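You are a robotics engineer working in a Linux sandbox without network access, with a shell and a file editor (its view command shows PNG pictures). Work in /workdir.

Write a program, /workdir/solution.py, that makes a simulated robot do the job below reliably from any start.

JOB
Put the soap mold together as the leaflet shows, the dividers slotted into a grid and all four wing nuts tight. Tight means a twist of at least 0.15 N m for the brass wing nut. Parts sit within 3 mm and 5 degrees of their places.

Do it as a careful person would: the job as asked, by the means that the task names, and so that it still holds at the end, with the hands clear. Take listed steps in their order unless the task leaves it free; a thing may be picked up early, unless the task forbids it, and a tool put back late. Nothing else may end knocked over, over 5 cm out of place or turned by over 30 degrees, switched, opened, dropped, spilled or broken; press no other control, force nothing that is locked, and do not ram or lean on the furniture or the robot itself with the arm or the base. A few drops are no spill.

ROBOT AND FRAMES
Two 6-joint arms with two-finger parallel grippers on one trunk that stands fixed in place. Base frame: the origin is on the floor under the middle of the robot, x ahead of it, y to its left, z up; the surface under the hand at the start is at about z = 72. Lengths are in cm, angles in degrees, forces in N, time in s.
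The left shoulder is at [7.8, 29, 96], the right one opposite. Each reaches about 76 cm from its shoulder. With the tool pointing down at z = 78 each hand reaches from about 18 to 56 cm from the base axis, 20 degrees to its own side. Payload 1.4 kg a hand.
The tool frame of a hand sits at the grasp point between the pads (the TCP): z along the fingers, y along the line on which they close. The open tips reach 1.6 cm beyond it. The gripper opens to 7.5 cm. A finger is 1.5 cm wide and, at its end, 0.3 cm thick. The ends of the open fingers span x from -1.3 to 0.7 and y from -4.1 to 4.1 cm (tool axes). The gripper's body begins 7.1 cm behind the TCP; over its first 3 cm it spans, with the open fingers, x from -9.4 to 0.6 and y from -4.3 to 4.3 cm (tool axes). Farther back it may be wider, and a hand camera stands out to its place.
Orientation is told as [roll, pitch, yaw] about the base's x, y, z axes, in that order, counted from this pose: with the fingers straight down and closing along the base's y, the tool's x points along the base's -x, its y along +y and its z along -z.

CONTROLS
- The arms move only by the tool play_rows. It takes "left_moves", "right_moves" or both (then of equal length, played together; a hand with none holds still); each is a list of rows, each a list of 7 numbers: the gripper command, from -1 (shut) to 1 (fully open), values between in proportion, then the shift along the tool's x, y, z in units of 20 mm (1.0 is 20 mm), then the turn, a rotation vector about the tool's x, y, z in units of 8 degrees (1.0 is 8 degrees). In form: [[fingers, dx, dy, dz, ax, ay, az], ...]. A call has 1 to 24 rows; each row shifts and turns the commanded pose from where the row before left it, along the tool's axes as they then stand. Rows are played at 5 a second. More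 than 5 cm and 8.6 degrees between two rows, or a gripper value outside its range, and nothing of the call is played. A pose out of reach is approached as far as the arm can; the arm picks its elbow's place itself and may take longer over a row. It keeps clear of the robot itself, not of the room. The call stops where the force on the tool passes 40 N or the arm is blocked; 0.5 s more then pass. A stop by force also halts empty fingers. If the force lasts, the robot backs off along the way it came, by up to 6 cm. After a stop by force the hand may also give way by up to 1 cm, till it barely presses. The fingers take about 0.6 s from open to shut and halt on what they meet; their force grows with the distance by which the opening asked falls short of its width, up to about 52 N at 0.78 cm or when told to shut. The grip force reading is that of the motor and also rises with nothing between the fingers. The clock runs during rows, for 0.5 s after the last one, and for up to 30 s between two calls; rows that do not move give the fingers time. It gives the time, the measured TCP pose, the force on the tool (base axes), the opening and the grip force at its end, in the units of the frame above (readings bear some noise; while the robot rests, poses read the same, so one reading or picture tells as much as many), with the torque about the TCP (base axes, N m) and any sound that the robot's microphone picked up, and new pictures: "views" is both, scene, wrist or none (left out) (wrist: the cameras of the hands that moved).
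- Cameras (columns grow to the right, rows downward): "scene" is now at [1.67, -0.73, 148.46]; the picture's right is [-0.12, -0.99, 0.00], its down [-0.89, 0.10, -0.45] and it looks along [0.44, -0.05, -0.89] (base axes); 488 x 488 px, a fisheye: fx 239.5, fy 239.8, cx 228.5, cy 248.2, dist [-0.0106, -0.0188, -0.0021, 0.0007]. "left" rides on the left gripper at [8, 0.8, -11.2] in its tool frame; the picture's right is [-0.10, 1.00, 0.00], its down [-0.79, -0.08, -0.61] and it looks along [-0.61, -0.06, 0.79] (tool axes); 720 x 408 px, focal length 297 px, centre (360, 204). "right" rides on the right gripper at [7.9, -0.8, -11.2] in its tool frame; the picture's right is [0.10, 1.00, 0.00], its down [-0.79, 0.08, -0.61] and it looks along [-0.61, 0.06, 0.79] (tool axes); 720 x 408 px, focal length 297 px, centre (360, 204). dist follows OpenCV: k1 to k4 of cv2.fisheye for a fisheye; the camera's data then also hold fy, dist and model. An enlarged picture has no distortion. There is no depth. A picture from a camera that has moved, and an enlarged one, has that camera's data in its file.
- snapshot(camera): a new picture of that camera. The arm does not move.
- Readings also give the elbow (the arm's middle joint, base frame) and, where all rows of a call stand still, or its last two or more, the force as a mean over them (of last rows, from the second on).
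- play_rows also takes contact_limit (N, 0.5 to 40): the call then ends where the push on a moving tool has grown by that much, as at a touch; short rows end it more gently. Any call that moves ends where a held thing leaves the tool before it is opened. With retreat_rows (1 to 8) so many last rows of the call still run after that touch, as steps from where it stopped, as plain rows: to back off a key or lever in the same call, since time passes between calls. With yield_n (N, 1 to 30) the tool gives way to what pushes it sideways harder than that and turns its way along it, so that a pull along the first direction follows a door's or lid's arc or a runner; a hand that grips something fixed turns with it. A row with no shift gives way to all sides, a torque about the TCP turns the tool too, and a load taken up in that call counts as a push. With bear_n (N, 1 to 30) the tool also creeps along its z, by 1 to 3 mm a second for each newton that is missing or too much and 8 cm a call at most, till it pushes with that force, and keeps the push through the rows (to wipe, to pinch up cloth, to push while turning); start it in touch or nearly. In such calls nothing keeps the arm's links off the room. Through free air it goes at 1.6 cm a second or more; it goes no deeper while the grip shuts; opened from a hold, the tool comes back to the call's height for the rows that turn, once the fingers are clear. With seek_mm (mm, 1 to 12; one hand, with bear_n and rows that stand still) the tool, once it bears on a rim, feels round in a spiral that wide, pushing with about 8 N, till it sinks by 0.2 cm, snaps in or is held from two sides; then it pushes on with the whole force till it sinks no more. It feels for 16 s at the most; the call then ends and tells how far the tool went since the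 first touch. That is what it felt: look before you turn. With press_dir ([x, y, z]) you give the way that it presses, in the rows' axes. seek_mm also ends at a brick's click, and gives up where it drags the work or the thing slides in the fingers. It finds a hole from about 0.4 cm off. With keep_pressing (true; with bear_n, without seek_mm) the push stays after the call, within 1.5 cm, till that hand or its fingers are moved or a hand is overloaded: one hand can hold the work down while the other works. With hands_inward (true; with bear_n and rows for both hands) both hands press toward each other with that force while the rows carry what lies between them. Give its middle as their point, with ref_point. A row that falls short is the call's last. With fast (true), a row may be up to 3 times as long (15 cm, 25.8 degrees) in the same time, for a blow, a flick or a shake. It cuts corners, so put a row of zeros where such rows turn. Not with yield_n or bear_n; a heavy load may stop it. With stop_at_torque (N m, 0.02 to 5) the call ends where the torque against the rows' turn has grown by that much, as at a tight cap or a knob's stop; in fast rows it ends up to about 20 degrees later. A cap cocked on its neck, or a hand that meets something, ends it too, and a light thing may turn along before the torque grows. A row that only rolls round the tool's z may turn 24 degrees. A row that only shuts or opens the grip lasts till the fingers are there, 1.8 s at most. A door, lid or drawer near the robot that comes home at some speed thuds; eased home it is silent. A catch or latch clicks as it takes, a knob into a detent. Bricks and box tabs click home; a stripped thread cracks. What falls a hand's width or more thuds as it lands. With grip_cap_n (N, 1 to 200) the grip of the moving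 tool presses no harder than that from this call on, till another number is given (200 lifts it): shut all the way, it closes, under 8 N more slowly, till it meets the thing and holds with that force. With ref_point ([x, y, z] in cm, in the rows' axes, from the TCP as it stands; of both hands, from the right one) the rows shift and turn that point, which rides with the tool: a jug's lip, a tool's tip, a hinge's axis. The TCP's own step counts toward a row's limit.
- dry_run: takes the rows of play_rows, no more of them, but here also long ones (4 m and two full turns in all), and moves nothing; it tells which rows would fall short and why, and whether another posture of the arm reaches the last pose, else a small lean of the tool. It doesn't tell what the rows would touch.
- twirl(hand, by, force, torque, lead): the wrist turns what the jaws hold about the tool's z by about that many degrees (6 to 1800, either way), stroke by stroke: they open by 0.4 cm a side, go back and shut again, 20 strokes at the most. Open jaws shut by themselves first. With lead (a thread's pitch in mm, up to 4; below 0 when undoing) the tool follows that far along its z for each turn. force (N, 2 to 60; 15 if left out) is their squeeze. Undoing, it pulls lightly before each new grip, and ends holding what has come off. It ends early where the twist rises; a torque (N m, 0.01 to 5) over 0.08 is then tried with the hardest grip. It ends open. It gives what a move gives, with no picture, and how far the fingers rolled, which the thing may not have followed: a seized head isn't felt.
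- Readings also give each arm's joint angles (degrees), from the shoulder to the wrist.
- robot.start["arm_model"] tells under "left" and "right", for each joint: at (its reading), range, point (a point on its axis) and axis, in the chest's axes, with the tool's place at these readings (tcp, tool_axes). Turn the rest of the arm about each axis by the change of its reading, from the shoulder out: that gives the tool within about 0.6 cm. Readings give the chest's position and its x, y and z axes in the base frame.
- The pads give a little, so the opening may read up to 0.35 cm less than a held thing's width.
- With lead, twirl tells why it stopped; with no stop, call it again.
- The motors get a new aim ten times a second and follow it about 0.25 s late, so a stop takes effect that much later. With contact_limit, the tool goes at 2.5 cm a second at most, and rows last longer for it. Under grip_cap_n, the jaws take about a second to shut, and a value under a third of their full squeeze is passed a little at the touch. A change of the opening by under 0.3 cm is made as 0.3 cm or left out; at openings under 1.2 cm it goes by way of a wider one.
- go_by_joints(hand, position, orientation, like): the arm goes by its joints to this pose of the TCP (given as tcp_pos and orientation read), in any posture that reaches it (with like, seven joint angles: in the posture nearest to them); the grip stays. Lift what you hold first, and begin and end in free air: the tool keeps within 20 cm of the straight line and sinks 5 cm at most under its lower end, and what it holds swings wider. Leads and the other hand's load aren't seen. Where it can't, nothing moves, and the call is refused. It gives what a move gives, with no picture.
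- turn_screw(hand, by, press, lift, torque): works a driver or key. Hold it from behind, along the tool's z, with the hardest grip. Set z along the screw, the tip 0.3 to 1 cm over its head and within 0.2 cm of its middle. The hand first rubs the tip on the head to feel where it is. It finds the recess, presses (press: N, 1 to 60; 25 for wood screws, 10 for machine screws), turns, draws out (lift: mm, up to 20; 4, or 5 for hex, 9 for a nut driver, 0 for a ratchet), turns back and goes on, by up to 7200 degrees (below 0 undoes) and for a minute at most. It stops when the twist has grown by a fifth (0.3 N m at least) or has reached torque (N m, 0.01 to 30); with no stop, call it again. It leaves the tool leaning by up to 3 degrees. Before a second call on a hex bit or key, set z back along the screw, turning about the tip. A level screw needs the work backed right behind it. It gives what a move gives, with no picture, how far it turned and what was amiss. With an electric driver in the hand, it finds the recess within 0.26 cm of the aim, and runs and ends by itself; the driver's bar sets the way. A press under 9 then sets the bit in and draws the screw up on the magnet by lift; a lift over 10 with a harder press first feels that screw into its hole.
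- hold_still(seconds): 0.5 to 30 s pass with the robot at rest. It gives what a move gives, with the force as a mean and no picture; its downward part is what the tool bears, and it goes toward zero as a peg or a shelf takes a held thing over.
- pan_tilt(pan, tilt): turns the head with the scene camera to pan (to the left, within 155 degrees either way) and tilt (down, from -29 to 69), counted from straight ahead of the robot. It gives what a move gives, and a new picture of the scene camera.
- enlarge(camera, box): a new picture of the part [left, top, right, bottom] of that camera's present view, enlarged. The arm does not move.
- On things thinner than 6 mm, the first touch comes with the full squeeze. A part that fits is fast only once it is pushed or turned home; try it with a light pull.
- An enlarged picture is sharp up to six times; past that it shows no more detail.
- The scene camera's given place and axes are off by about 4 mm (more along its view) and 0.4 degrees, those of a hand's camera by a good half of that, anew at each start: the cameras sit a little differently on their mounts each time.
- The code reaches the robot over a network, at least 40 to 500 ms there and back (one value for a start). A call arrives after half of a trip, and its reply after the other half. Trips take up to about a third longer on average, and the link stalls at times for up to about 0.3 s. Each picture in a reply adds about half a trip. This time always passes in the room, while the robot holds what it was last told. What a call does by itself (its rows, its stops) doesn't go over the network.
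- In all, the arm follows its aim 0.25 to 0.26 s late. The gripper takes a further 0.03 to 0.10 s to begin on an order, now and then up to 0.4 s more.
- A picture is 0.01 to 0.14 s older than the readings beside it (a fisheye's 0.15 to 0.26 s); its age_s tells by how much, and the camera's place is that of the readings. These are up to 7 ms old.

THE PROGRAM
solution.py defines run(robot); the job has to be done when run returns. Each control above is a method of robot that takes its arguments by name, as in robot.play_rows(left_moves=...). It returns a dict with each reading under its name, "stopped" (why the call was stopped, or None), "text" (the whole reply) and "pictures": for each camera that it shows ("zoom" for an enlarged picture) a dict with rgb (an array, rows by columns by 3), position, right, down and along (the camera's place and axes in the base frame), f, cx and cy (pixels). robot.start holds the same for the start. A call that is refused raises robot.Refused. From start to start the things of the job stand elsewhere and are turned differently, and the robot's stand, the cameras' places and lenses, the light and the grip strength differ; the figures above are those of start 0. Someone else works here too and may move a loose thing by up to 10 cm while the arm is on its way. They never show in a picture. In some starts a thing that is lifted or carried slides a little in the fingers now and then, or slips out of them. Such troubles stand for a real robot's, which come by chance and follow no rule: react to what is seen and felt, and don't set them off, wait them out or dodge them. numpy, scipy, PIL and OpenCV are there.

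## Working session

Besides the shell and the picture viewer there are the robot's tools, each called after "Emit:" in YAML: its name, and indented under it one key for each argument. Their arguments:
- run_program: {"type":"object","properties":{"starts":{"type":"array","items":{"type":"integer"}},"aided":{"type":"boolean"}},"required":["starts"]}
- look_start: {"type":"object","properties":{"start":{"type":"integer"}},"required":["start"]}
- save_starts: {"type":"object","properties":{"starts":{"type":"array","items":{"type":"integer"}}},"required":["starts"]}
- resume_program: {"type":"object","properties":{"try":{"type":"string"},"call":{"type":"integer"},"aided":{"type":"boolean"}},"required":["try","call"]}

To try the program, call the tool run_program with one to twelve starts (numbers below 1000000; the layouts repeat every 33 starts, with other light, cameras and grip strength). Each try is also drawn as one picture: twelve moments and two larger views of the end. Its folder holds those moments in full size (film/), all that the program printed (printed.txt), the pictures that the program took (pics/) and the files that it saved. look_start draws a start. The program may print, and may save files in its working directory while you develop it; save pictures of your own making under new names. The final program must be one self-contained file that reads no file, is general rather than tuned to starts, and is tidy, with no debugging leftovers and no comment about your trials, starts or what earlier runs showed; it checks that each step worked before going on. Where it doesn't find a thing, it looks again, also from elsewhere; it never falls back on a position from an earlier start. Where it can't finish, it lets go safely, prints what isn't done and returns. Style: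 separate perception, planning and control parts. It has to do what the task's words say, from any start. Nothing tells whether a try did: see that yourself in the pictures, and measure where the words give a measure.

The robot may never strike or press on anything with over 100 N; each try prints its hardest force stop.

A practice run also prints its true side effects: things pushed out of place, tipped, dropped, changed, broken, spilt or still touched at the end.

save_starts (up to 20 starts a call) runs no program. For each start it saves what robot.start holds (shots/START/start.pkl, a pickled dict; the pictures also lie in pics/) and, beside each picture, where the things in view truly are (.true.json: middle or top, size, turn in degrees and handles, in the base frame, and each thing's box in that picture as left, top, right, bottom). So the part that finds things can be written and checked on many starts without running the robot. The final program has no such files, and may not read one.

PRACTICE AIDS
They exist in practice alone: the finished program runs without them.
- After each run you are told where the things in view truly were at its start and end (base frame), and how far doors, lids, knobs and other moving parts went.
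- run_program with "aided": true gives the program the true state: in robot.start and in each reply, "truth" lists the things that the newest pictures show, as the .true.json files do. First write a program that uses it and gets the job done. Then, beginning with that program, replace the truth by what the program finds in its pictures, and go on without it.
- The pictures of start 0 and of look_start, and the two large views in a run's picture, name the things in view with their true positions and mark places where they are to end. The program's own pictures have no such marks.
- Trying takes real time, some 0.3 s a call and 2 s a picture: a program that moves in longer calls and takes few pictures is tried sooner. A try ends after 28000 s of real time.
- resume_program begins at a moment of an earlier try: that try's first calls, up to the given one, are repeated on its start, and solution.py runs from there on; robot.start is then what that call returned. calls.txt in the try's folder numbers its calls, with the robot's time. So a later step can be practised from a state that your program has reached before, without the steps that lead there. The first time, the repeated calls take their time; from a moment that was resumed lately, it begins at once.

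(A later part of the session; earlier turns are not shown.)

```bash
cd /workdir/dev; cat src/c_vision2.py; cat src/g_calib.py
```

```text
# ======================================================================================
# Perception: finding things on the table
# ======================================================================================

def ramp(values, start, end):
    return np.clip((values - start) / (end - start), 0, 1)


def likeness(looks, material):
    """From 0 to 1, how much pixels look like a material."""
    light, red, blue = np.moveaxis(looks, -1, 0)
    warm, leafy = red - blue, -(red + blue) / 2
    if material == TABLE:
        return ramp(warm, -0.05, -0.2) * ramp(leafy, 0.2, 0.12)
    if material == GREEN:
        return ramp(leafy, 0.1, 0.2) * ramp(red, -0.02, -0.15)
    if material == DARK:
        return ramp(red, 0.0, 0.15) * ramp(light, 4.3, 4.0) * ramp(blue, -0.45, -0.3)
    if material in (WHITE, SHEET, LINER, STEEL):
        return ramp(np.abs(warm - 0.1), 0.45, 0.3) * ramp(light, 4.1, 4.6) * ramp(leafy, 0.2, 0.1)
    if material == PINE:
        return ramp(warm, 0.3, 0.5) * ramp(light, 3.6, 4.2)
    return ramp(warm, 0.2, 0.5)


def rest_pose(kind, rotation):
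    """The pose of a thing turned so, on the table over the origin."""
    corners = np.vstack([solid.corners for solid in SHAPES[kind].solids]) @ rotation.T
    return frame((0, 0, TABLE_Z - corners[:, 2].min()), rotation)


def footprint(body):
    """The convex outline of a body seen from straight above."""
    return cv2.convexHull(apply(body.pose, body.shape.corners)[:, :2].astype(np.float32))[:, 0]


def overlap(a, b):
    """The area that two bodies' footprints share."""
    return cv2.intersectConvexConvex(footprint(a), footprint(b))[0]


class TableMap:
    """Views from one place, laid onto the table's plane."""

    CELL = 0.2
    ORIGIN, SIZE = np.array([8.0, -80.0]), np.array([480, 780])

    def __init__(self, views):
        self.views, self.eye = views, views[0].eye
        spots = self.ORIGIN + self.CELL * np.moveaxis(np.indices(self.SIZE), 0, -1)
        spots = np.dstack([spots, np.full(self.SIZE, TABLE_Z)])
        self.looks, best = np.zeros((*self.SIZE, 3), np.float32), np.zeros(self.SIZE)
        for view in views:
            pixels, depth = view.project(spots)
            inset = np.minimum(pixels, view.size - 1 - pixels).min(2) * (depth > 1)
            better = inset > best
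            self.looks[better], best[better] = view.sample(view.looks, pixels)[better], inset[better]
        self.unknown = best <= 0
        blue = cv2.morphologyEx((likeness(self.looks, TABLE) > 0.7).astype(np.uint8), cv2.MORPH_OPEN,
                                np.ones((9, 9), np.uint8))
        _, labels, stats, _ = cv2.connectedComponentsWithStats(blue)
        large = np.isin(labels, 1 + np.nonzero(stats[1:, 4] > 0.1 * stats[1:, 4].max(initial=0))[0])
        self.table = np.zeros(self.SIZE, np.uint8)
        if large.any():
            cv2.fillConvexPoly(self.table, cv2.convexHull(np.argwhere(large)[:, ::-1]), 1)

    def cells(self, points):
        """Where points appear in the map, as rows and columns."""
        drop = np.maximum(self.eye[2] - points[..., 2:], 1.0)
        spots = self.eye[:2] + (points[..., :2] - self.eye[:2]) * (self.eye[2] - TABLE_Z) / drop
        return (spots - self.ORIGIN) / self.CELL

    def has(self, points, margin=-0.5):
        """Which points lie over the part of the table that is seen, grown by a margin."""
        cells = np.clip(np.rint((points[..., :2] - self.ORIGIN) / self.CELL), 0, self.SIZE - 1).astype(int)
        resize = cv2.dilate if margin > 0 else cv2.erode
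        return resize(self.table, np.ones((2 * int(abs(margin) / self.CELL) + 1,) * 2, np.uint8))[cells[..., 0], cells[..., 1]] > 0

    def covered(self, bodies):
        mask = np.zeros(self.SIZE, np.uint8)
        for body in bodies:
            for solid in body.shape.solids:
                cells = np.rint(self.cells(apply(body.pose, solid.corners))).astype(np.int32)
                cv2.fillConvexPoly(mask, cv2.convexHull(cells[:, ::-1].copy()), 1)
        return cv2.dilate(mask, np.ones((3, 3), np.uint8)) > 0

    def _probes(self, pieces, centre):
        """Cells just inside and just outside the outlines of convex pieces, counted from a centre."""
        inside, outside = [], []
        for corners in pieces:
            outline = cv2.convexHull((self.cells(corners) - self.cells(centre)).astype(np.float32))[:, 0]
            for a, b in zip(outline, np.roll(outline, 1, 0)):
                count = int(min(length(b - a) / 6 + 0.7, 14 / len(pieces) + 2))
                spots = a + (b - a) * ((np.arange(count) + 0.5) / max(count, 1))[:, None]
                normal = unit(b - a)[::-1] * (1, -1)
                normal *= np.sign(normal @ (a - outline.mean(0)))
                inside.append(spots - 1.5 * normal)
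                outside.append(spots + 2.5 * normal)
        return (np.rint(np.vstack(spots)).astype(int) for spots in (inside, outside))

    def candidates(self, pieces, material, known, yaws, count, spacing=0.4):
        """The likeliest shifts and turns, as poses, of convex pieces of one material."""
        field = likeness(self.looks, material)
        hidden = self.covered(known) | self.unknown
        middle = np.vstack(pieces).mean(0)
        spots = self.ORIGIN + spacing * np.argwhere(np.ones((self.SIZE * self.CELL / spacing).astype(int)))
        spots = spots[self.table[tuple(((spots - self.ORIGIN) / self.CELL + 0.5).astype(int).T)] > 0]
        cells = np.rint(self.cells(np.column_stack([spots, np.full(len(spots), middle[2])]))).astype(int)
        cells = np.clip(cells, 0, self.SIZE - 1)
        near = cv2.dilate(field * ~hidden, np.ones((4 * len(pieces) ** 2 - 3,) * 2, np.uint8))
        keep = near[tuple(cells.T)] > 0.6
        spots, cells = spots[keep], cells[keep]
        field[hidden] = 0.3
        found = []
        blocks = np.floor(spots / (0.15 * (self.eye[2] - TABLE_Z)))
        for block in np.unique(blocks, axis=0):
            some = (blocks == block).all(1)
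            centre = np.r_[spots[some].mean(0), middle[2]]
            for yaw in yaws:
                pose = flat(*centre, yaw) @ frame(-middle)
                inside, outside = (
                    field[tuple(np.moveaxis(np.clip(cells[some, None] + probes, 0, self.SIZE - 1), 2, 0))].mean(1)
                    for probes in self._probes([apply(pose, piece) for piece in pieces], centre))
                worth = inside - 0.8 * outside
                found += [(worth[i], *spots[some][i], yaw) for i in np.argsort(-worth)[:2]]
        picked = []
        for worth, x, y, yaw in sorted(found, reverse=True):
            if worth > 0.2 and len(picked) < count and all(np.hypot(x - a, y - b) > 2.5 for a, b, _ in picked):
                picked.append((x, y, yaw))
        return [flat(x, y, middle[2], yaw) @ frame(-middle) for x, y, yaw in picked]

    def blobs(self, material, known, least, most):
        """The middles of unexplained patches of a material, with areas between least and most."""
        mask = (likeness(self.looks, material) > 0.5) & ~self.covered(known) & ~self.unknown
        mask = cv2.morphologyEx(mask.astype(np.uint8), cv2.MORPH_CLOSE, np.ones((3, 3), np.uint8))
        mask = cv2.morphologyEx(mask, cv2.MORPH_OPEN, np.ones((2, 2), np.uint8))
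        _, _, stats, middles = cv2.connectedComponentsWithStats(mask)
        return [self.ORIGIN + self.CELL * middle[::-1] for stat, middle in zip(stats[1:], middles[1:])
                if least < stat[4] * self.CELL ** 2 < most and self.table[tuple(middle[::-1].astype(int))]]


def best_fit(views, groups, scenery, shift, degrees, gap=4.0):
    """Fits alternative groups of bodies on the table; gives them with their qualities, best first."""
    rated = [(fit(views, group, [sliding(group, shift, degrees)], scenery, gap=gap).quality(), group)
             for group in groups]
    return sorted(rated, key=lambda pair: -pair[0])


def standing_candidates(table, kind, known):
    """Walls or bars that may stand on the table, each with the quality of its fit."""
    home = rest_pose(kind, np.eye(3))
    poses = table.candidates([apply(home, SHAPES[kind].corners)], DARK if kind == "bar" else PINE, known,
                             np.arange(0, 180, 4) * DEG, 6)
    rated = best_fit(table.views, [[Body(kind, pose @ home)] for pose in poses], known, 0.4, 2.5)
    return [(quality, body) for quality, (body,) in rated if table.has(footprint(body), 0.9).all()]


def find_base(table, known):
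    sheet = SHAPES["base"].solids[1].corners + Z * TABLE_Z
    poses = table.candidates([sheet], SHEET, known, np.arange(-90, 90, 4) * DEG, 3, spacing=0.6)
    rated = best_fit(table.views, [[Body("base", pose @ frame(Z * TABLE_Z))] for pose in poses], known, 0.5, 2.5)
    return rated[0][1] if rated and rated[0][0] > LEAST_QUALITY else []


def find_leaflet(table, known):
    foot = np.array([(x, y, TABLE_Z + z) for x, z in ((0, 0), (2.5, 4.7)) for y in both(21.0)])
    poses = table.candidates([foot], SHEET, known, np.arange(-45, 45, 3) * DEG, 4, spacing=0.6)
    rated = best_fit(table.views, [[Body("leaflet", pose @ frame(Z * TABLE_Z))] for pose in poses], known, 1.0, 2)
    return rated[0][1] if rated and rated[0][0] > LEAST_QUALITY else []


def find_rack(table, kind, known):
    """A full rack, followed by its dividers."""
    colour, material = ("green", GREEN) if kind == "green rack" else ("white", WHITE)
    homes = [shifted(home, Z * TABLE_Z) for home in RACK_HOMES[kind]]
    upper = SHAPES[colour + " divider"].corners.clip((-99, -99, -0.5), 99)
    poses = table.candidates([apply(home, upper) for home in homes], material, known,
                             np.arange(-90, 90, 4) * DEG, 3)
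    groups = [[Body(kind, pose @ frame(Z * TABLE_Z))]
              + [Body(colour + " divider", pose @ home) for home in homes] for pose in poses]
    rated = best_fit(table.views, groups, known, 0.4, 2.5)
    return rated[0][1] if rated and rated[0][0] > LEAST_QUALITY else []


NUT_LYING, NUT_NOSED = turn(X * 90 * DEG), turn(X * 121 * DEG)      # on its side, and tipped onto its wings


def lies(body):
    """Whether a body is a nut that does not stand on its foot."""
    return body.kind == "nut" and body.pose[2, 2] < 0.5


def level_pose(body):
    """A body's pose; for a nut on its side, with its wings rolled level."""
    if not lies(body) or body.pose[2, 2] < -0.3:
        return body.pose
    return frame(body.position, turn(Z * np.arctan2(body.pose[0, 2], -body.pose[1, 2])) @ NUT_LYING)


def is_level(pose):
    """Whether a part stands or lies square on something flat."""
    return np.abs(pose[..., 2, 1:3]).max(-1) > 0.99999


def tumbling(body):
    """The freedom of a part that leans on something."""
    return Freedom([body], body.position, spread_of(0.3, (5, 1.5, 1.5), body.pose[:3, :3]))


def resting_freedoms(group, shift, degrees):
    """How things on the table may be off; a nut on its side may also have rolled."""
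    first = group[0]
    if first.kind != "nut" and not is_level(first.pose):
        return [tumbling(first)]
    freedoms = [sliding(group, shift, degrees)]
    if lies(first) and first.pose[2, 2] > -0.3:
        freedoms.append(Freedom(group, first.position, spread_of(0, (0, 0, 12), first.pose[:3, :3])))
    return freedoms


def identify_nut(views, spot, scenery, shift):
    """The nut that fits best with its middle near a spot, lying or standing, and the fit's quality."""
    rated = []
    for rest, span in ((NUT_LYING, 360), (NUT_NOSED, 360), (np.eye(3), 180)):
        for yaw in np.arange(0, span, 36) * DEG:
            pose = rest_pose("nut", turn(Z * yaw) @ rest)
            nut = Body("nut", shifted(pose, np.r_[spot - 0.85 * pose[:2, 2], 0]))
            rated.append((fit(views, [nut], resting_freedoms([nut], shift, 14), scenery, gap=2.0).quality(), nut))
    return max(rated, key=lambda pair: pair[0])


def brass_near(views, point, scenery):
    """The middle of the unexplained brass that a hand's views show round a point on the table."""
    spot = point[:2]
    for view, radius in ((views[0], 4.0), (views[0], 2.4)):
        grid = np.array(list(itertools.product(np.arange(-radius, radius, 0.15), repeat=2)))
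        spots = spot + grid[np.linalg.norm(grid, axis=1) < radius]
        pixels = view.project(np.column_stack([spots, np.full(len(spots), TABLE_Z + 0.75)]))[0]
        weights = likeness(view.sample(view.looks, pixels[:, None])[:, 0], BRASS) * view.inside(pixels) \
            * (view.cast(pixels, scenery + view.blockers)[1] < 0)
        if weights.sum() > 15:
            spot = weights @ spots / weights.sum()
    return spot


def nut_candidates(table, known):
    spots = table.blobs(BRASS, known, 0.8, 9)
    return [identify_nut(table.views, spot + (table.eye[:2] - spot) * 0.75 / (table.eye[2] - TABLE_Z), known, 0.25)
            for spot in spots]


def find_parts(table, kind, known, count, bias=lambda body: 0):
    """Up to count loose parts of a kind, among what the known things leave unexplained."""
    rated = nut_candidates(table, known) if kind == "nut" else standing_candidates(table, kind, known)
    found = []
    for quality, body in sorted(rated, key=lambda pair: -pair[0] - bias(pair[1])):
        if min(quality, quality + bias(body)) > LEAST_QUALITY and len(found) < count \
                and all(overlap(body, other) < 2 for other in known + found):
            found.append(body)
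    if kind.endswith("wall"):
        for wall in found:
            face_grooves(table.views, wall, known + found, 0.0)
    return found


def find_moved(views, group, scenery):
    """Searches the ground round a group of bodies for where it has gone; tells whether it was found."""
    before, pivot = [body.pose for body in group], group[0].position
    targets = [body for body in group if body.kind not in ROUGH_KINDS] or group
    rated = []
    for x, y, yaw in itertools.product(np.arange(-10, 11, 4.0), np.arange(-10, 11, 4.0), np.array([0, -18, 18]) * DEG):
        if np.hypot(x, y) < 12:
            set_poses(group, [twisted(pose, np.r_[x, y, 0, Z * yaw], pivot) for pose in before])
            match = fit(views, targets, [sliding(group, 1.3, 6)], scenery, searches=2, gap=14.0)
            rated.append((match.quality() * min(match.expected() / 30, 1), [body.pose for body in group]))
    quality, poses = max(rated, key=lambda pair: pair[0])
    set_poses(group, poses if quality > 0.35 else before)
    return quality > 0.35


def find_lengthwise(views, group, body, scenery):
    """Slides a group along one of its bodies, if the ends show that it lies elsewhere; tells whether they do."""
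    before, along = [member.pose for member in group], body.pose[:3, :3]
    targets = [member for member in group if member.kind not in ROUGH_KINDS]
    rated = []
    for shift in np.arange(-10, 10.1, 1.25):
        set_poses(group, [shifted(pose, along[:, 0] * shift) for pose in before])
        freedom = Freedom(group, body.position, spread_of((0.4, 0.03, 0), (0, 0, 0.2), along))
        match = fit(views, targets, [freedom], scenery, gap=5.0)
        rated.append((match.quality() + 0.04 * (shift == 0), shift, [member.pose for member in group]))
    _, shift, poses = max(rated, key=lambda option: option[0])
    set_poses(group, poses if shift else before)
    return shift != 0


def groove_evidence(views, wall, scenery):
    """How much more the notches of a wall's grooves show on the believed side of its top than on the other."""
    x, y = (STUD_Y, 0.85) if wall.kind == "long wall" else (WHITE_PLACES[1], 0.44)
    others, evidence = [body for body in scenery if body is not wall], 0.0
    for view, end in itertools.product(views, both(x)):
        rows = [[(end + along, side, WALL_HEIGHT / 2) for along in (-1.3, -0.2, 0, 0.2, 1.3)] for side in both(y)]
        pixels, depth = view.project(apply(wall.pose, rows))
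        nearest = view.cast(pixels.reshape(-1, 2), others + view.blockers + view.veils)[0]
        if view.inside(pixels, 2).all() and (nearest > depth.ravel() - 0.3).all():
            looks = view.sample(view.looks, pixels)
            notches = np.linalg.norm(looks[:, 1:4] - looks[:, ::4].mean(1, keepdims=True), axis=2).max(1)
            evidence += notches[0] - notches[1]
    return evidence


def face_grooves(views, wall, scenery, least=0.25):
    """Turns a wall round if its grooves show on the other side; tells whether they do."""
    evidence = 0.0 if wall.pose[2, 2] < 0.6 else groove_evidence(views, wall, scenery)
    if "report" in globals(): report("  grooves", round(evidence, 2))   # DEV
    if evidence < -least:
        wall.pose = wall.pose @ flat(0, 0, 0, np.pi)
    return evidence < -least


LEAST_QUALITY = 0.25
ROUGH_KINDS = ("leaflet", "white rack", "green rack")     # their models are too rough to measure by


def rigid_groups(things):
    """Each rack with the dividers in it, and every other thing alone."""
    racks = [body for body in things if body.kind.endswith("rack")]
    slotted = [body for body in things if body.kind.endswith("divider") and is_level(body.pose)
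               and abs(body.position[2] - TABLE_Z - RACK_FLOOR - DIVIDER_HEIGHT / 2) < 0.05]
    groups = [[rack] + [body for body in slotted if overlap(rack, body) > 2] for rack in racks]
    return groups + [[body] for body in things if not any(body in group for group in groups)]


KIT = {"base": 1, "leaflet": 1, "green rack": 1, "white rack": 1, "long wall": 2, "short wall": 2, "bar": 2, "nut": 4}


def lacking(things):
    """How many things of each kind are still to be found; the dividers come with their rack."""
    kinds = collections.Counter(body.kind for body in things)
    dividers = {rack.replace("rack", "divider"): len(homes) for rack, homes in RACK_HOMES.items() if kinds[rack]}
    return collections.Counter({**KIT, **dividers}) - kinds


def survey(views, known=()):
    """The things of the kit, other than those known, that views from one place show on the table."""
    table, things = TableMap(views), list(known)
    for kind, count in lacking(known).items():
        if kind == "base":
            things += find_base(table, things)
        elif kind == "leaflet":
            things += find_leaflet(table, things)
        elif kind.endswith("rack"):
            things += find_rack(table, kind, things)
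        elif kind in KIT:
            things += find_parts(table, kind, things, count)
    return things[len(known):]


def qualities(views, things):
    """For each thing that the views should show well enough to tell, how well they bear it out."""
    targets = [body for body in things if body.kind not in ROUGH_KINDS]
    match = fit(views, targets, [Freedom([view], view.eye, spread_of(0.02, 0.02)) for view in views], things,
                searches=0, gap=4.0)
    return {body: match.quality(body) for body in targets if match.expected(body) > (8 if body.kind == "nut" else 25)}


# ======================================================================================
# Calibration: what the cameras tell about the arms
# ======================================================================================

# Postures of the left arm, as joint angles in degrees.
PARKED = (71, 9, 7, -16, 0, -11)
TOUR = [(7, 19, 11, -30, 0, 78), (-4, 15, 24, -67, 0, 60), (12, 12, 24, -36, 0, 0), (10, 50, -38, -18, -31, -43),
        (-14, 48, -33, -10, 0, 0), (-14, 22, 2, -24, 0, -90), (-8, 12, 20, -45, 22, -70), (-28, 16, 14, -30, 0, 9)]
LOOKOUTS = [(12, 12, 24, -36, 0, 0), (40, 25, 0, -25, 0, 0), (-14, 48, -33, -10, 0, 0), (20, 48, -33, -25, 0, 0),
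            (-28, 16, 14, -30, 0, 9), (-50, 5, 25, -30, 0, -40)]


def posture(degrees, side):
    return np.multiply(degrees, (side, 1, 1, 1, side, side)) * DEG


def calibrate_mount(arm, views):
    """Finds the camera's place on the hand from the fingers, which alone stay sharp in the mean picture."""
    sideways = frame((0, 0, 300), turn(Y * np.pi / 2))
    mean = dict(views[0].picture, rgb=np.mean([view.rgb for view in views], 0))
    view = View(mean, sideways @ arm.mount)
    fingers = [Body("finger", sideways @ frame((0, side * arm.width / 2, 0)),
                    finger_shape(side, FINGER, FINGER_SECTIONS[:3])) for side in both(1)]
    match = fit([view], fingers, [Freedom([view], view.eye, spread_of(0.3, 0.2))], searches=2, gap=3.0)
    arm.mount = inverse(sideways) @ view.pose
    return match.quality()


def calibrate(rig, things, head_views):
    """Shows the table to both hand cameras in several postures and fits cameras, things and arm models."""
    sights = {arm: [] for arm in rig.arms}
    for place in TOUR:
        paths = {arm: spaced(arm.side, [arm.joints, posture(place, arm.side)], 3.5)
                 for arm in rig.arms}
        rig.follow({arm: path + path[-1:] for arm, path in paths.items()}, views="wrist")
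        for arm in rig.arms:
            sights[arm].append((arm.true_joints, rig.hand_view(arm, rig.reply["pictures"][arm.hand])))
    targets = [body for body in things if body.kind not in ROUGH_KINDS]
    for arm in rig.arms:
        calibrate_mount(arm, [view for _, view in sights[arm]])
        good = []
        for joints, view in sights[arm]:
            model = ArmModel.learnt(arm.side, [(q, v.pose @ inverse(arm.mount)) for q, v in good]) \
                if good else arm.model
            tool = model.tool(joints)
            view = View(view.picture, tool @ arm.mount, gripper_bodies(tool, arm.width))
            spread = spread_of(0.5, 1.5) if len(good) > 1 else spread_of(0.8, (2.5, 2.5, 4))
            match = fit([view], targets, [Freedom([view], tool[:3, 3], spread)], things, searches=3, gap=8.0)
            if match.quality() > 0.3 and match.support() > 50:
                good.append((joints, view))
        if len(good) < 4:
            raise Trouble(f"the {arm.hand} camera does not make out the kit")
        sights[arm] = good
    hand_views = [view for arm in rig.arms for _, view in sights[arm]]
    for _ in range(2):
        freedoms = [Freedom(head_views, head_views[0].eye, spread_of(0.5, 0.5))] \
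            + [Freedom([view], view.eye, spread_of(0.5, 1.0)) for view in hand_views] \
            + [sliding(group, 0.5, 5 if group[0].kind == "nut" else 1) for group in rigid_groups(things)]
        fit(head_views + hand_views, targets, freedoms, things, searches=0, gap=8.0)
    rig.head_error = head_views[0].pose @ inverse(head_views[0].told)
    rig.tint = rig.tint + tint_of(head_views, things)
    for arm in rig.arms:
        arm.tint = tint_of([view for _, view in sights[arm]], things)
        arm.model = ArmModel.learnt(arm.side, [(q, view.pose @ inverse(arm.mount)) for q, view in sights[arm]])
    return hand_views
```

```bash
cd /workdir/dev; cat src/i_job.py; sed -n 135,279p src/f_control.py
```

```text
# ======================================================================================
# The job
# ======================================================================================

ORDER = ("long wall", "short wall", "white divider", "green divider", "bar", "nut")     # as the leaflet shows


class Job:
    """Puts the mold together step by step; a step that goes wrong is looked into and tried again."""

    def __init__(self, robot):
        self.rig = Rig(robot)
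        self.arms = self.rig.arms
        self.bench = self.hands = None
        self.pick = None                  # the last pick that was begun
        self.false_leads = []             # things as they were believed to be, but were not found by the hand
        self.missed = []                  # parts as they were last known, before they went missing
        self.mishaps = Trouble, robot.Refused, ValueError, LookupError, ArithmeticError

    def run(self):
        self.get_bearings()
        self.bring_base_near()
        for kind in ORDER:
            self.persist(lambda: self.fit_next(kind), 12 + 14 * len(seats_of(kind)))
        self.bench.tight = self.bench.tight[-1:]
        self.persist(lambda: self.fit_next("nut"), 30)
        for arm in self.arms:
            self.hands.park(arm)

    def persist(self, step, tries):
        """Repeats a step till it tells that it has nothing left to do, and recovers from what goes wrong."""
        trouble, in_a_row = None, 0
        for _ in range(tries):
            try:
                if trouble:
                    self.recover(trouble)
                    trouble = None
                if not step():
                    return
                in_a_row = 0
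            except self.mishaps as mishap:
                report("TROUBLE", mishap, [(f.name, f.lineno) for f in __import__("traceback").extract_tb(mishap.__traceback__)][-4:] if not isinstance(mishap, Trouble) else "")
                print(f"Setback at {self.rig.reply['time']:.0f} s: {mishap}.")
                trouble = trouble if isinstance(trouble, Astray) and not isinstance(mishap, Astray) else mishap
                in_a_row += 1
                if in_a_row > 11:
                    break
        raise Trouble(str(trouble or "a step makes no headway"))

    # ---- finding things ----

    def get_bearings(self):
        """Finds the kit, learns the arms' errors from it, and checks each find with the hand cameras."""
        rig = self.rig
        rig.follow({arm: spaced(arm.side, [arm.joints, posture(PARKED, arm.side)], 3.5) for arm in self.arms})
        things = []
        for pan in (0, 12, -12):
            rig.aim_head(pan)
            views = rig.overview()
            things = survey(views)
            if sum(lacking(things).values()) < 4 and "base" not in lacking(things):
                break
        hand_views = calibrate(rig, things, views)
        rated = qualities(hand_views, things)
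        report("survey", dict(lacking(things)), [(b.kind[:7], round(q, 2)) for b, q in rated.items() if q < 0.4])
        things = [body for group in rigid_groups(things) for body in group
                  if min(rated.get(member, 1) for member in group) > LEAST_QUALITY]
        if rig.pan:
            rig.aim_head(0)
        for outlook in [[view] for view in hand_views] + [views]:
            if lacking(things):
                found = survey(outlook, things)
                if found: report("found", [(b.kind, b.position) for b in found])   # DEV
                things += self.borne_out(found, things, hand_views + views)
        if "base" in lacking(things):
            raise Trouble("the mold's base is not to be seen")
        self.bench = Bench(things)
        self.hands = Hands(rig, self.bench)
        if lacking(things).keys() - {"leaflet"}:
            self.search()
        save_state(rig, self.bench, "calibrated")

    @staticmethod
    def borne_out(found, known, views):
        """Those of some new finds that views from several places bear out, fitted to them."""
        kept = []
        for group in rigid_groups(found):
            targets = [body for body in group if body.kind not in ROUGH_KINDS] or group
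            if fit(views, targets, resting_freedoms(group, 0.3, 2), known + found, gap=5.0).quality() > 0.3:
                kept += group
        return kept

    def outlooks(self):
        """Views of the table from one place after another: from the head, then from the hands."""
        for arm in self.arms:
            self.hands.park(arm)
        yield self.rig.overview()
        for place, arm in itertools.product([PARKED] + LOOKOUTS, self.arms):
            self.hands.travel(arm, arm.model.tool(posture(place, arm.side)))
            self.hands.look(arm)
            yield self.hands.views

    def bias(self, body):
        """A find is likelier near where a thing went missing, and less so where the hand has found nothing."""
        away = min([length(body.position - other.position) for other in self.missed if other.kind == body.kind], default=0)
        doubts = sum(lead.kind == body.kind and length(lead.position - body.position) < 1.5 for lead in self.false_leads)
        return -0.003 * np.clip(away - 12, 0, 25) - 0.03 * doubts

    def take_stock(self, views, suspect):
        """Checks all things against new views; gives the parts that are gone, and the groups that have moved."""
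        bench, missed, moved = self.bench, [], []
        rated = qualities(views, bench.things)
        for group in bench.groups():
            doubted = [body for body in group if body.kind in HANDLING and body not in bench.fitted
                       and (body is suspect or rated.get(body, 1) < 0.2) and all(arm.load is not body for arm in self.arms)]
            worth = np.mean([rated[body] for body in group if body in rated] or [1])
            if group[0].kind in HANDLING or worth >= (0.35 if suspect in group else 0.2):
                missed += doubted
            elif not find_moved(views, group, bench.things):
                missed += doubted
                moved += [group] * (group[0] is bench.base)
        report("lost", [(b.kind, round(rated.get(b, -1), 2)) for b in missed], [g[0].kind for g in moved])
        bench.things[:] = [body for body in bench.things if body not in missed]
        return missed, moved

    def find_fallen(self, table, kind, near):
        """Looks from three sides at the likeliest places for a part, however it lies; gives it in a list if found."""
        known, terrain, visited = self.bench.things, self.bench.terrain(), []
        evidence = [Evidence(view, kind, known, table) for view in table.views]
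        places = [pose[:3, 3] for pose in likely_poses(evidence, kind, terrain, near)]
        for place in places[:1] + [np.r_[near[:2], TABLE_Z + 3]] + places[1:]:
            if len(visited) < 3 and all(length(place - other) > 7 for other in visited):
                visited.append(place)
                views = self.hands.look_round(place)
                quality, body = identify_fallen(views, kind, known, table, terrain, place)
                report("  fallen", place, round(quality, 2), body and (body.position, body.pose[2, :3], short(true_of(body))))
                if quality > 0.35:
                    if kind.endswith("wall"):
                        face_grooves(views, body, known, 0.15)
                    return [body]
        return []

    def search(self, suspect=None):
        """Checks all things against new pictures, and looks for those that are not where they were."""
        bench = self.bench

        def add(finds):
            for body in finds:
                body.setbacks = [setback for old in self.missed if overlap(old, body) > 0 for setback in old.setbacks]
                bench.things.append(body)
                report("found", number, body.kind, body.position, body.pose[2, 2].round(1))

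        for number, views in enumerate(self.outlooks()):
            table = TableMap(views)
            if number == 0:
                missed, moved = self.take_stock(views, suspect)
                self.missed += missed
                for body in self.missed[::-1]:
                    if body.kind != "nut" and body.kind in lacking(bench.things):
                        add(self.find_fallen(table, body.kind, body.position))
            else:
                moved = [group for group in moved if not find_moved(views, group, bench.things)]
            for kind, count in lacking(bench.things).items():
                if kind.endswith("rack"):
                    add(find_rack(table, kind, bench.things))
                elif kind in HANDLING and kind in KIT:
                    add(find_parts(table, kind, bench.things, count, self.bias))
            self.missed = [body for body in self.missed if body.kind in lacking(bench.things)]
            if not moved and not lacking(bench.things).keys() - {"leaflet"}:
                return
        if moved:
            raise Trouble("the mold is not to be found")

    def recover(self, trouble):
        """Gets the hands clear after a step has gone wrong, and looks anew where things may have moved."""
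        if self.pick:
            self.pick.body.setbacks.append((self.pick.arm, self.pick.grasp))
        for arm in self.arms:
            self.get_clear(arm)
            if arm.load and not arm.load.kind.endswith("divider") and len(arm.load.setbacks) % 2 == 0 \
                    and (arm.load.kind == "nut" or from_top(inverse(arm.hold))):
                self.put_aside(arm)
        if isinstance(trouble, Astray):
            body = trouble.body
            if self.may_be_on_stud(body):
                self.bench.put_on_stud(body, height_on_stud(body))
            self.false_leads.append(Body(body.kind, body.pose))
            if body.kind != "nut" or body not in self.bench.fitted:
                self.search(body)

    def may_be_on_stud(self, body):
        """A nut that was lost at a free stud is first looked for there."""
        stud = self.bench.nearest_stud(body.position)
        return body.kind == "nut" and length(stud - body.position) < 2.5 and not any(
            other.kind == "nut" and length(other.position - stud) < 1 for other in self.bench.fitted + self.false_leads)

    def put_aside(self, arm):
        """Sets a hand's load down where it is best taken again."""
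        route = self.route(arm.load, self.bench.base.pose, None, [grown(footprint(self.bench.base), 3)])
        self.hands.set_down(arm, route.aside(arm).pose)

    def get_clear(self, arm):
        """Raises a hand from what it is at."""
        if not arm.load and arm.opening < arm.width + 0.1 < 3.0:
            self.hands.let_go(arm, arm.width + 1.2)
        if arm.tool[2, 3] < 86:
            self.hands.back_off(arm)

    # ---- moving parts ----

    def route(self, body, base_pose, later=None, keep_free=()):
        """The route to any free seat; nuts go to the far studs first, which only one arm reaches."""
        seats = self.bench.free_seats(body.kind, base_pose)
        if body.kind == "nut":
            seats = [seat for seat in seats if seat[0][0, 3] > base_pose[0, 3]] or seats
        return Route(self.arms, body, sum(seats, []), self.bench.terrain(body), later, keep_free)

    def move(self, routes):
        """Takes the part with the cheapest route one move further: into the mold, or to a better place or grasp."""
        hands, pick = self.hands, None
        arm = next((arm for arm in self.arms if arm.load), None)
        if arm:
            route = next(route for route in routes if route.body is arm.load)
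        else:
            (cost, pick), route = min(((route.pick(), route) for route in routes), key=lambda option: option[0][0])
            report("plan", route.kind, round(cost, 2), route.body.position)
            cost += 2.0 * len(route.body.setbacks)
            if cost > 9:
                rival, drag = min((route.drag() for route in routes), key=lambda option: option[0])
                report("  or drag", round(rival, 2))
                if rival < cost:
                    self.pick = None
                    return hands.drag(drag)
            if pick is None:
                raise Astray(route.body, "cannot be taken where it seems to be")
            arm, self.pick = pick.arm, pick
            if not hands.take(pick):
                return
        move = route.move(arm)
        if move.purpose != "fit" and not (pick and pick.skewed and route.kind == "nut"):
            match = hands.look(arm, close=arm.load.position if route.kind == "nut" else None)   # BARE
            report("  held", round(match.quality(arm.load), 2), pick and tw(pick.grasp, inverse(arm.hold)), short(true_of(arm.load)))
            move = route.move(arm)
        if move.purpose == "pass":
            hands.hand_over(arm, move.pose, move.grasp)
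        elif move.purpose == "rest":
            hands.set_down(arm, move.pose)
            report("  true", short(true_of(route.body)))
        elif route.kind == "nut":
            hands.start_nut(arm, move.pose)
        else:
            hands.fit_in(arm, move.pose)
        if move.purpose == "fit": report("FITTED", route.kind, short(true_of(route.body))); save_state(self.rig, self.bench, route.kind.replace(" ", "_"))   # DEV
        self.pick = None

    def bring_base_near(self):
        """Clears a way for the base and draws it to where the hands reach all of it."""
        bench = self.bench
        goal = base_goal(self.arms, bench.things, bench.base)

        def step():
            nonlocal goal
            if any(body.kind not in BURDENS for body in in_the_way(bench.things, bench.base, goal)):
                goal = base_goal(self.arms, bench.things, bench.base)
            blocking = [arm.load for arm in self.arms if arm.load] \
                or [body for body in in_the_way(bench.things, bench.base, goal) if body.kind in BURDENS]
            if blocking:
                future = Body("base", goal)
                later = Terrain([future] + [b for b in bench.things if b is not bench.base and b not in blocking])
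                keep_free = [grown(corridor(bench.base, goal), 2), grown(footprint(future), 4.5)]
                self.move([self.route(body, goal, later, keep_free) for body in blocking])
                return True
            if length(bench.base.position - goal[:3, 3]) < 3 and base_place_cost(self.arms, bench.base.pose) \
                    < base_place_cost(self.arms, goal) + 2:
                return False
            self.hands.draw_base(goal)
            return True

        self.persist(step, 50)
        save_state(self.rig, bench, "drawn")

    def fit_next(self, kind):
        """Makes one move toward having all parts of a kind in place; tells False once they are."""
        bench = self.bench
        if not any(arm.load for arm in self.arms) and self.tighten_next():
            return True
        if not bench.free_seats(kind):
            return False
        if not bench.loose(kind):
            self.search()
        if not bench.loose(kind):
            raise Trouble(f"a {kind} is not to be found")
        keep_free = [grown(footprint(bench.base), 3)]
        self.move([self.route(body, bench.base.pose, None, keep_free) for body in bench.loose(kind)])
        return True

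    def tighten_next(self):
        """Tightens a nut that is on its stud and not known to be tight; tells False if there is none."""
        for nut in self.bench.fitted:
            if nut.kind == "nut" and nut not in self.bench.tight:
                arm = min(self.arms, key=lambda arm: stroke_cost(arm, nut.position)
                          + 0.5 * (length(arm.tool[:3, 3] - nut.position) > 4))
                self.hands.tighten(arm, nut)
                self.bench.tight.append(nut)
                report("TIGHT", short(true_of(nut))); save_state(self.rig, self.bench, "tight")   # DEV
                return True
        return False

    # ---- ending early ----

    def give_up(self, trouble):
        """Puts down what is held, takes the hands away and tells what is not done."""
        for arm in self.arms if self.hands else ():
            try:
                self.get_clear(arm)
                if arm.load:
                    self.put_aside(arm)
                self.hands.park(arm)
            except self.mishaps as further:
                print("While letting go:", further)
        left = [f"{len(self.bench.free_seats(kind))} x {kind}" for kind in ORDER
                if self.bench.free_seats(kind)] if self.bench else ["all parts"]
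        slack = 4 - len(self.bench.tight) if self.bench else 4
        print(f"Not done, because {trouble}. Still to fit: {', '.join(left) or 'nothing'}; nuts not tight: {slack}.")


def run(robot):
    job = Job(robot)
    try:
        job.run()
        print("The mold is together and all four wing nuts are tight.")
    except job.mishaps as trouble:
        job.give_up(trouble)
class Rig:
    """The robot: two arms and the head camera."""

    HEAD_TILT = 58
    OVERVIEW = ([68, 175, 218, 325], [158, 175, 308, 325], [250, 175, 400, 325])

    def __init__(self, robot):
        self.robot, self.reply = robot, robot.start
        self.arms = [Arm(hand, robot.start) for hand in HANDS]
        self.head_error, self.tint, self.stop, self.pan = np.eye(4), np.zeros(3), None, 0
        self.fisheye = robot.start["pictures"]["scene"]

    def _read(self, reply):
        self.reply = reply
        for arm in self.arms:
            arm.read(reply)
        return reply

    def send(self, commands, **options):
        """Plays joint commands for one arm or both; tells whether they ran without a stop."""
        rows = {arm: [] for arm in commands}
        for i in range(max(len(path) for path in commands.values())):
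            goals = {arm: path[min(i, len(path) - 1)] for arm, path in commands.items()}
            steps = [twist_between(Chain(arm.command, arm.side).tool, Chain(goal, arm.side).tool)
                     for arm, goal in goals.items()]
            pieces = int(max(max(length(s[:3]) / 4.6, length(s[3:]) / (8.2 * DEG)) for s in steps)) + 1
            for arm, goal in goals.items():
                rows[arm] += [arm.row_to(joints) for joints in np.linspace(arm.command, goal, pieces + 1)[1:]]
        count = len(next(iter(rows.values())))
        for first in range(0, count, ROWS_PER_CALL):
            moves = {arm.hand + "_moves": rows[arm][first:first + ROWS_PER_CALL] for arm in commands}
            last = first + ROWS_PER_CALL >= count
            given = {key: value for key, value in options.items() if last or key != "views"}
            reply = self._read(self.robot.play_rows(**moves, **given))
            self.stop = reply["stopped"] or (OUT_OF_REACH if "out of reach" in reply["text"] else None)
            if self.stop:
                for arm in commands:
                    arm.command, arm.drive = arm.joints.copy(), np.zeros(6)
                return False
        return True

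    def follow(self, paths, free=True, **options):
        """Leads arms along paths of joint angles; free says that they touch nothing."""
        before = {arm: arm.joints for arm in paths}
        done = self.send({arm: arm.commands_along(path) for arm, path in paths.items()}, **options)
        if done and free:
            for arm in paths:
                arm.learn_command(np.abs(arm.joints - before[arm]) > 3 * SCATTER)
        return done

    def line_path(self, arm, goals, pace):
        """Joint angles along straight lines from where the tool is through some poses."""
        poses = [arm.tool]
        for goal in goals:
            start, twist = poses[-1], twist_between(poses[-1], goal)
            count = int(max(length(twist[:3]) / 1.5, length(twist[3:]) / (6 * DEG))) + 1
            poses += [blend(start, goal, (i + 1) / count) for i in range(count)]
        return spaced(arm.side, [arm.joints, *arm.joints_for(np.array(poses[1:]))], pace)

    def line(self, arm, *goals, pace=1.5, free=True, **options):
        return self.follow({arm: self.line_path(arm, goals, pace)}, free, **options)

    def nudge(self, arm, goal, point, tolerances, free=True):
        """Turns single joints to bring a point, given in the tool's axes, toward its place at a goal.

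        The tolerances are for shifts along and turns about three axes: along the pads, across them, and up.
        Tells False if there is nothing to gain.
        """
        across = unit(goal[:3, 1] * (1, 1, 0))
        weights = np.kron(np.eye(2), [np.cross(across, Z), across, Z]) / np.array(tolerances)[:, None]
        step, miss = arm.best_step(goal, apply(arm.tool, point), weights)
        if miss < 1.2 or not step.any():
            return False
        before, moved = arm.joints, step != 0
        arm.drive = np.where(moved, np.sign(step), 0.5 * arm.drive)
        backlash = moved * BACKLASH * (arm.drive - arm.slack)
        done = self.send({arm: [before + step + backlash + arm.drive * arm.lag]})
        if done and free:
            arm.learn_command(moved * np.where(np.abs(arm.joints - before) > SCATTER, 1, 0.7))
        return done

    def settle(self, arm, goal, point, tolerances, tries):
        for _ in range(tries):
            if not self.nudge(arm, goal, point, tolerances):
                break

    def press(self, arm, newtons):
        """Bears straight down from where the arm stands."""
        bend = Chain(arm.joints, arm.side).bend(-Z * newtons)
        arm.drive = np.sign(bend) * (np.abs(bend) > 0.7 * arm.lag)
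        return self.send({arm: [arm.joints + share * bend + arm.drive * arm.lag for share in (0.5, 1)]})

    def land(self, arm, tools, newtons):
        """Leads the tool through some poses, a row apart, and bears down at the last one."""
        path = arm.joints_for(np.array(tools))
        if np.isnan(path).any():
            raise Trouble("a path leaves the arm's reach")
        commands, bend = arm.commands_along(path), Chain(path[-1], arm.side).bend(-Z * newtons)
        return self.send({arm: commands + [commands[-1] + share * bend for share in (0.2, 0.6, 1)]})

    def pause(self, seconds):
        self._read(self.robot.hold_still(seconds=seconds))

    def set_opening(self, arms, opening, **options):
        """Opens the fingers to a width, or shuts them."""
        for arm in arms:
            arm.opening = opening
        self.send({arm: [arm.command] for arm in arms}, **options)

    # ---- cameras ----

    def hand_view(self, arm, picture=None):
        picture = picture or self.robot.snapshot(camera=arm.hand)["pictures"][arm.hand]
        return View(picture, arm.tool @ arm.mount, gripper_bodies(arm.tool, arm.width), tint=arm.tint)

    def close_view(self, arm, point, span):
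        """An enlarged picture of a hand's camera that shows a span in cm round a point."""
        whole = View(arm.picture, arm.tool @ arm.mount)
        pixel, depth = whole.project(point)
        half = np.clip(span * whole.f / depth / whole.size[1], 1 / 6, 0.9) * whole.size / 2
        middle = np.clip(pixel, half, whole.size - half)
        box = [int(v) for v in (*(middle - half), *(middle + half))]
        return self.hand_view(arm, self.robot.enlarge(camera=arm.hand, box=box)["pictures"]["zoom"])

    def aim_head(self, pan):
        self.pan = pan
        self.fisheye = self._read(self.robot.pan_tilt(pan=pan, tilt=self.HEAD_TILT))["pictures"]["scene"]

    def head_view(self, box):
        picture = self.robot.enlarge(camera="scene", box=[int(v) for v in box])["pictures"]["zoom"]
        return View(picture, self.head_error @ told_pose(picture),
                    [body for arm in self.arms for body in gripper_bodies(arm.tool, arm.width)],
                    [body for arm in self.arms for body in arm.links()], self.tint)

    def head_view_of(self, point, span):
        """An enlarged picture of the head camera that shows a span in cm round a point."""
        local = apply(inverse(self.head_error @ told_pose(self.fisheye)), point)
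        middle = unit(local[:2]) * angle_between(local, Z) * self.fisheye["f"] + (self.fisheye["cx"], self.fisheye["cy"])
        half = max(span / 2 / length(local) * self.fisheye["f"], 41)
        return self.head_view([*(middle - half), *(middle + half)])

    def overview(self):
        return [self.head_view(box) for box in self.OVERVIEW]
```

```bash
cd /workdir; ls runs/053_start110/pics | head -30; cat dev/lib.py; cat dev/mont.py; ls runs | wc -l; ls shots | wc -l; ls shots | tr '\n' ' '; cat dev/mk.sh; cat dev/e22.py 2>/dev/null || ls dev dev/src
```

```text
000_left.json
000_left.png
000_right.json
000_right.png
000_scene.json
000_scene.png
002_scene.json
002_scene.png
003_zoom.json
003_zoom.png
004_zoom.json
004_zoom.png
005_zoom.json
005_zoom.png
006_scene.json
006_scene.png
007_zoom.json
007_zoom.png
008_zoom.json
008_zoom.png
009_zoom.json
009_zoom.png
010_scene.json
010_scene.png
011_zoom.json
011_zoom.png
012_zoom.json
012_zoom.png
013_zoom.json
013_zoom.png
import glob,pickle,json,sys,time,os
_src=''.join(open(f).read() for f in sorted(glob.glob('/workdir/dev/src/*.py')))
open('/tmp/_built.py','w').write(_src)
exec(compile(_src,'/tmp/_built.py','exec'))
np.set_printoptions(precision=2,suppress=True,linewidth=200)
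KIND={'long mold wall':'long wall','short mold wall':'short wall','dark clamp bar':'bar','long white divider':'white divider','short green divider':'green divider'}
def nut_lying(c,yaw):
    ax=np.array([np.cos(yaw),np.sin(yaw),0]); return frame(np.array([c[0],c[1],72.75])-0.95*ax,np.column_stack([np.cross(Z,ax),Z,ax]))
def truth_bodies(T):
    out=[]
    for t in T:
        c=t['centre'];y=t['yaw']*DEG
        if t['name'] in KIND: out.append(Body(KIND[t['name']],flat(*c,y)))
        elif 'nut' in t['name']: out.append(Body('nut',nut_lying(c,y-np.pi/2)))
        elif 'base' in t['name']: out.append(Body('base',flat(c[0],c[1],72,y+np.pi/2)))
        elif 'narrow' in t['name']: out.append(Body('white rack',flat(c[0],c[1],72,y+np.pi/2)))
        elif 'wide' in t['name']: out.append(Body('green rack',flat(c[0],c[1],72,y+np.pi/2)))
    return out
def overlay(view,targets,scenery=(),k=2,gap=4.0,score=True):
    im=cv2.resize(view.rgb.astype(np.uint8)[...,::-1],None,fx=k,fy=k,interpolation=cv2.INTER_CUBIC)
    e=Edges(view,targets,scenery,gap)
    if len(e.owner):
        s=e.scores(1).max(1)
        for p,q in zip(e.pixels,s):
            c=tuple(int(v) for v in np.rint(((p+.5)*k-.5)*16))
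            cv2.circle(im,c,14 if k>1 else 8,(0,int(255*min(1,q*2)),int(255*min(1,2-2*q))) if score else (255,0,255),-1,cv2.LINE_AA,4)
    return im
sys.path.insert(0,'/workdir/dev')
from mont import mont
def start0():
    L=pickle.load(open('/workdir/runs/008_start0/log.pkl','rb'))
    B=[b for b in truth_bodies(L[0][2]['truth'])]
    return B+[Body('base',flat(55,-2,72)),Body('white rack',flat(49.5,31.6,72,2*DEG)),Body('green rack',flat(46.2,-27.2,72,5*DEG))]

def read_tool(r,h): return frame(r[h+'_tcp_pos'],tool_rotation(r[h+'_orientation']))
def wrist_view(r,h,key=None):
    return View(r['pictures'][key or h],blockers=gripper_bodies(read_tool(r,h),r[h+'_grip_width']))
def tw(a,b): return twist_between(a,b)*[1,1,1,57.3,57.3,57.3]
def draw_layout(things,title='',k=3.0,extra=()):
    W,H=int(150*k),int(92*k)
    im=np.full((H,W,3),235,np.uint8)
    f=lambda p:np.rint(np.column_stack([(72-p[:,1])*k,(97-p[:,0])*k])*16).astype(np.int32)
    for s in (1,-1):
        for r in (49,61): cv2.circle(im,tuple(int(v) for v in f(np.array([[6,30*s]]))[0]),int(r*k*16),(190,190,190),1,cv2.LINE_AA,4)
    col={'base':(60,110,160),'long wall':(60,170,230),'short wall':(30,140,255),'bar':(40,40,80),'nut':(0,0,255),'white divider':(255,255,255),'green divider':(0,160,0),'leaflet':(200,180,180),'white rack':(150,150,150),'green rack':(150,150,150)}
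    for b in things:
        cv2.fillConvexPoly(im,f(footprint(b)),col[b.kind],cv2.LINE_AA,4)
        if b.kind.endswith('wall'):
            p=f(apply(b.pose,[(0,0,0),(0,-2.5,0)]));cv2.line(im,tuple(map(int,p[0])),tuple(map(int,p[1])),(0,0,0),1,cv2.LINE_AA,4)
        if b.kind=='nut':
            p=f(apply(b.pose,[(0,0,0),(0,0,4)]));cv2.line(im,tuple(map(int,p[0])),tuple(map(int,p[1])),(0,0,0),1,cv2.LINE_AA,4)
    for b in extra: cv2.polylines(im,[f(footprint(b))],True,(200,0,200),1,cv2.LINE_AA,4)
    cv2.putText(im,title,(4,14),0,.5,(0,0,0),1,cv2.LINE_AA);cv2.rectangle(im,(0,0),(W-1,H-1),(0,0,0))
    return im
def layouts():
    return {k:[Body(a,p) for a,p in v] for k,v in pickle.load(open('/workdir/dev/layouts.pkl','rb')).items()}

from PIL import Image
def pic_groups(run):
    g={}
    for f in sorted(glob.glob(run+'/pics/*.png'),key=lambda f:int(os.path.basename(f).split('_')[0])):
        n,c=os.path.basename(f)[:-4].split('_');g.setdefault(int(n),{})[c]=f
    return list(g.values())
def load_pic(f):
    d=json.load(open(f[:-4]+'.json'));d['rgb']=np.array(Image.open(f).convert('RGB'));return d
class Replay:
    def __init__(s,run):
        run='/workdir/runs/'+run;s.L=pickle.load(open(run+'/log.pkl','rb'));s.G=pic_groups(run);s.i=0;s.g=0;s.start=s.L[0][2]
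    def __getattr__(s,name):
        def call(**kw):
            s.i+=1;n,k,r,_=s.L[s.i];assert n==name,(s.i,n,name);r=dict(r)
            if n in('snapshot','enlarge','pan_tilt') or k.get('views'):
                s.g+=1;r['pictures']={c:load_pic(f) for c,f in s.G[s.g].items()}
            return r
        return call
def replay_calib(run):
    robot=Replay(run);rig=Rig(robot)
    rig.follow({a:spaced(a.side,[a.joints,posture(PARKED,a.side)],3.5) for a in rig.arms})
    rig.aim_head();V=rig.overview();things=survey(V)
    sights=calibrate(rig,things,V)
    return robot,rig,things,V,sights

def offline(run,state,n,hand):
    """rig and bench from a saved state, with the readings of call n; pictures by call number"""
    run='/workdir/runs/'+run
    src=open('/workdir/dev/rig.py').read();i=src.index('def load_state');j=src.index('def run(')
    exec(src[i:j],globals())
    L=pickle.load(open(run+'/log.pkl','rb'));G=pic_groups(run);g=0;P={}
    for k,(name,kw,r,_) in enumerate(L):
        if k and (name in('snapshot','enlarge','pan_tilt') or kw.get('views')): g+=1;P[k]=G[g]
    class R:
        start=L[0][2];k=n
        def snapshot(s,**kw):
            s.k+=1;return {'pictures':{c:load_pic(f) for c,f in P[s.k].items()}}
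        enlarge=snapshot
    rig,bench=load_state(R(),pickle.load(open(glob.glob(run+'/state_%04d*'%state)[0],'rb')))
    for k in range(state+1,n+1):
        if 'left_joint angles' in L[k][2]: rig._read(L[k][2])
    for a in rig.arms: a.trim=np.eye(4)
    return rig,bench,rig.arms[hand=='right'],L
def truth_at(L,n,name):
    for k in range(n,0,-1):
        T=[t for t in L[k][2].get('truth',[]) if name in t['name']]
        if T: return T
def state_only(run,state):
    src=open('/workdir/dev/rig.py').read();i=src.index('def load_state');j=src.index('job_run=run')
    exec(src[i:j],globals())
    class R: start=None
    return load_state(R(),pickle.load(open(glob.glob('/workdir/runs/%s/state_%04d*'%(run,state))[0],'rb')))
def wrap(angle): return (angle + np.pi) % (2 * np.pi) - np.pi
def tool_degrees(rotation): return Rotation.from_matrix(rotation @ TOOL_DOWN).as_euler("xyz", degrees=True)
import sys,cv2,numpy as np
def mont(files,out,cols,scale=1.0):
    ims=[cv2.imread(f) if isinstance(f,str) else f for f in files]
    ims=[cv2.resize(i,None,fx=scale,fy=scale,interpolation=cv2.INTER_CUBIC if scale>1 else cv2.INTER_AREA) for i in ims]
    h=max(i.shape[0] for i in ims);w=max(i.shape[1] for i in ims)
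    rows=(len(ims)+cols-1)//cols
    M=np.zeros((rows*h,cols*w,3),np.uint8)
    for k,i in enumerate(ims):
        M[k//cols*h:k//cols*h+i.shape[0],k%cols*w:k%cols*w+i.shape[1]]=i
        if isinstance(files[k],str): cv2.putText(M,files[k].split('/')[-1][:-4],(k%cols*w+3,k//cols*h+14),0,0.45,(0,255,255),1)
    cv2.imwrite(out,M)
if __name__=='__main__':
    mont(sys.argv[4:],sys.argv[1],int(sys.argv[2]),float(sys.argv[3]))
182
20
0 1 10 11 12 13 14 15 16 17 18 19 2 3 4 5 6 7 8 9 #!/bin/sh
# usage: mk.sh eN [state.pkl ...]
cd /workdir; E=$1; shift; cat dev/src/*.py dev/rig.py > solution.py
python3 -c "
import base64,sys,pickle,zlib
print('import base64,zlib\nSTATES=pickle.loads(zlib.decompress(base64.b64decode(%r)))'%base64.b64encode(zlib.compress(pickle.dumps([pickle.load(open(f,'rb')) for f in sys.argv[1:]]))))" "$@" >> solution.py
cat dev/explib2.py dev/$E.py >> solution.py; python3 -m py_compile solution.py
def go(robot):
    MAX_CALLS[0]=1500;MAX_WALL[0]=3600
    job_run(robot)
```

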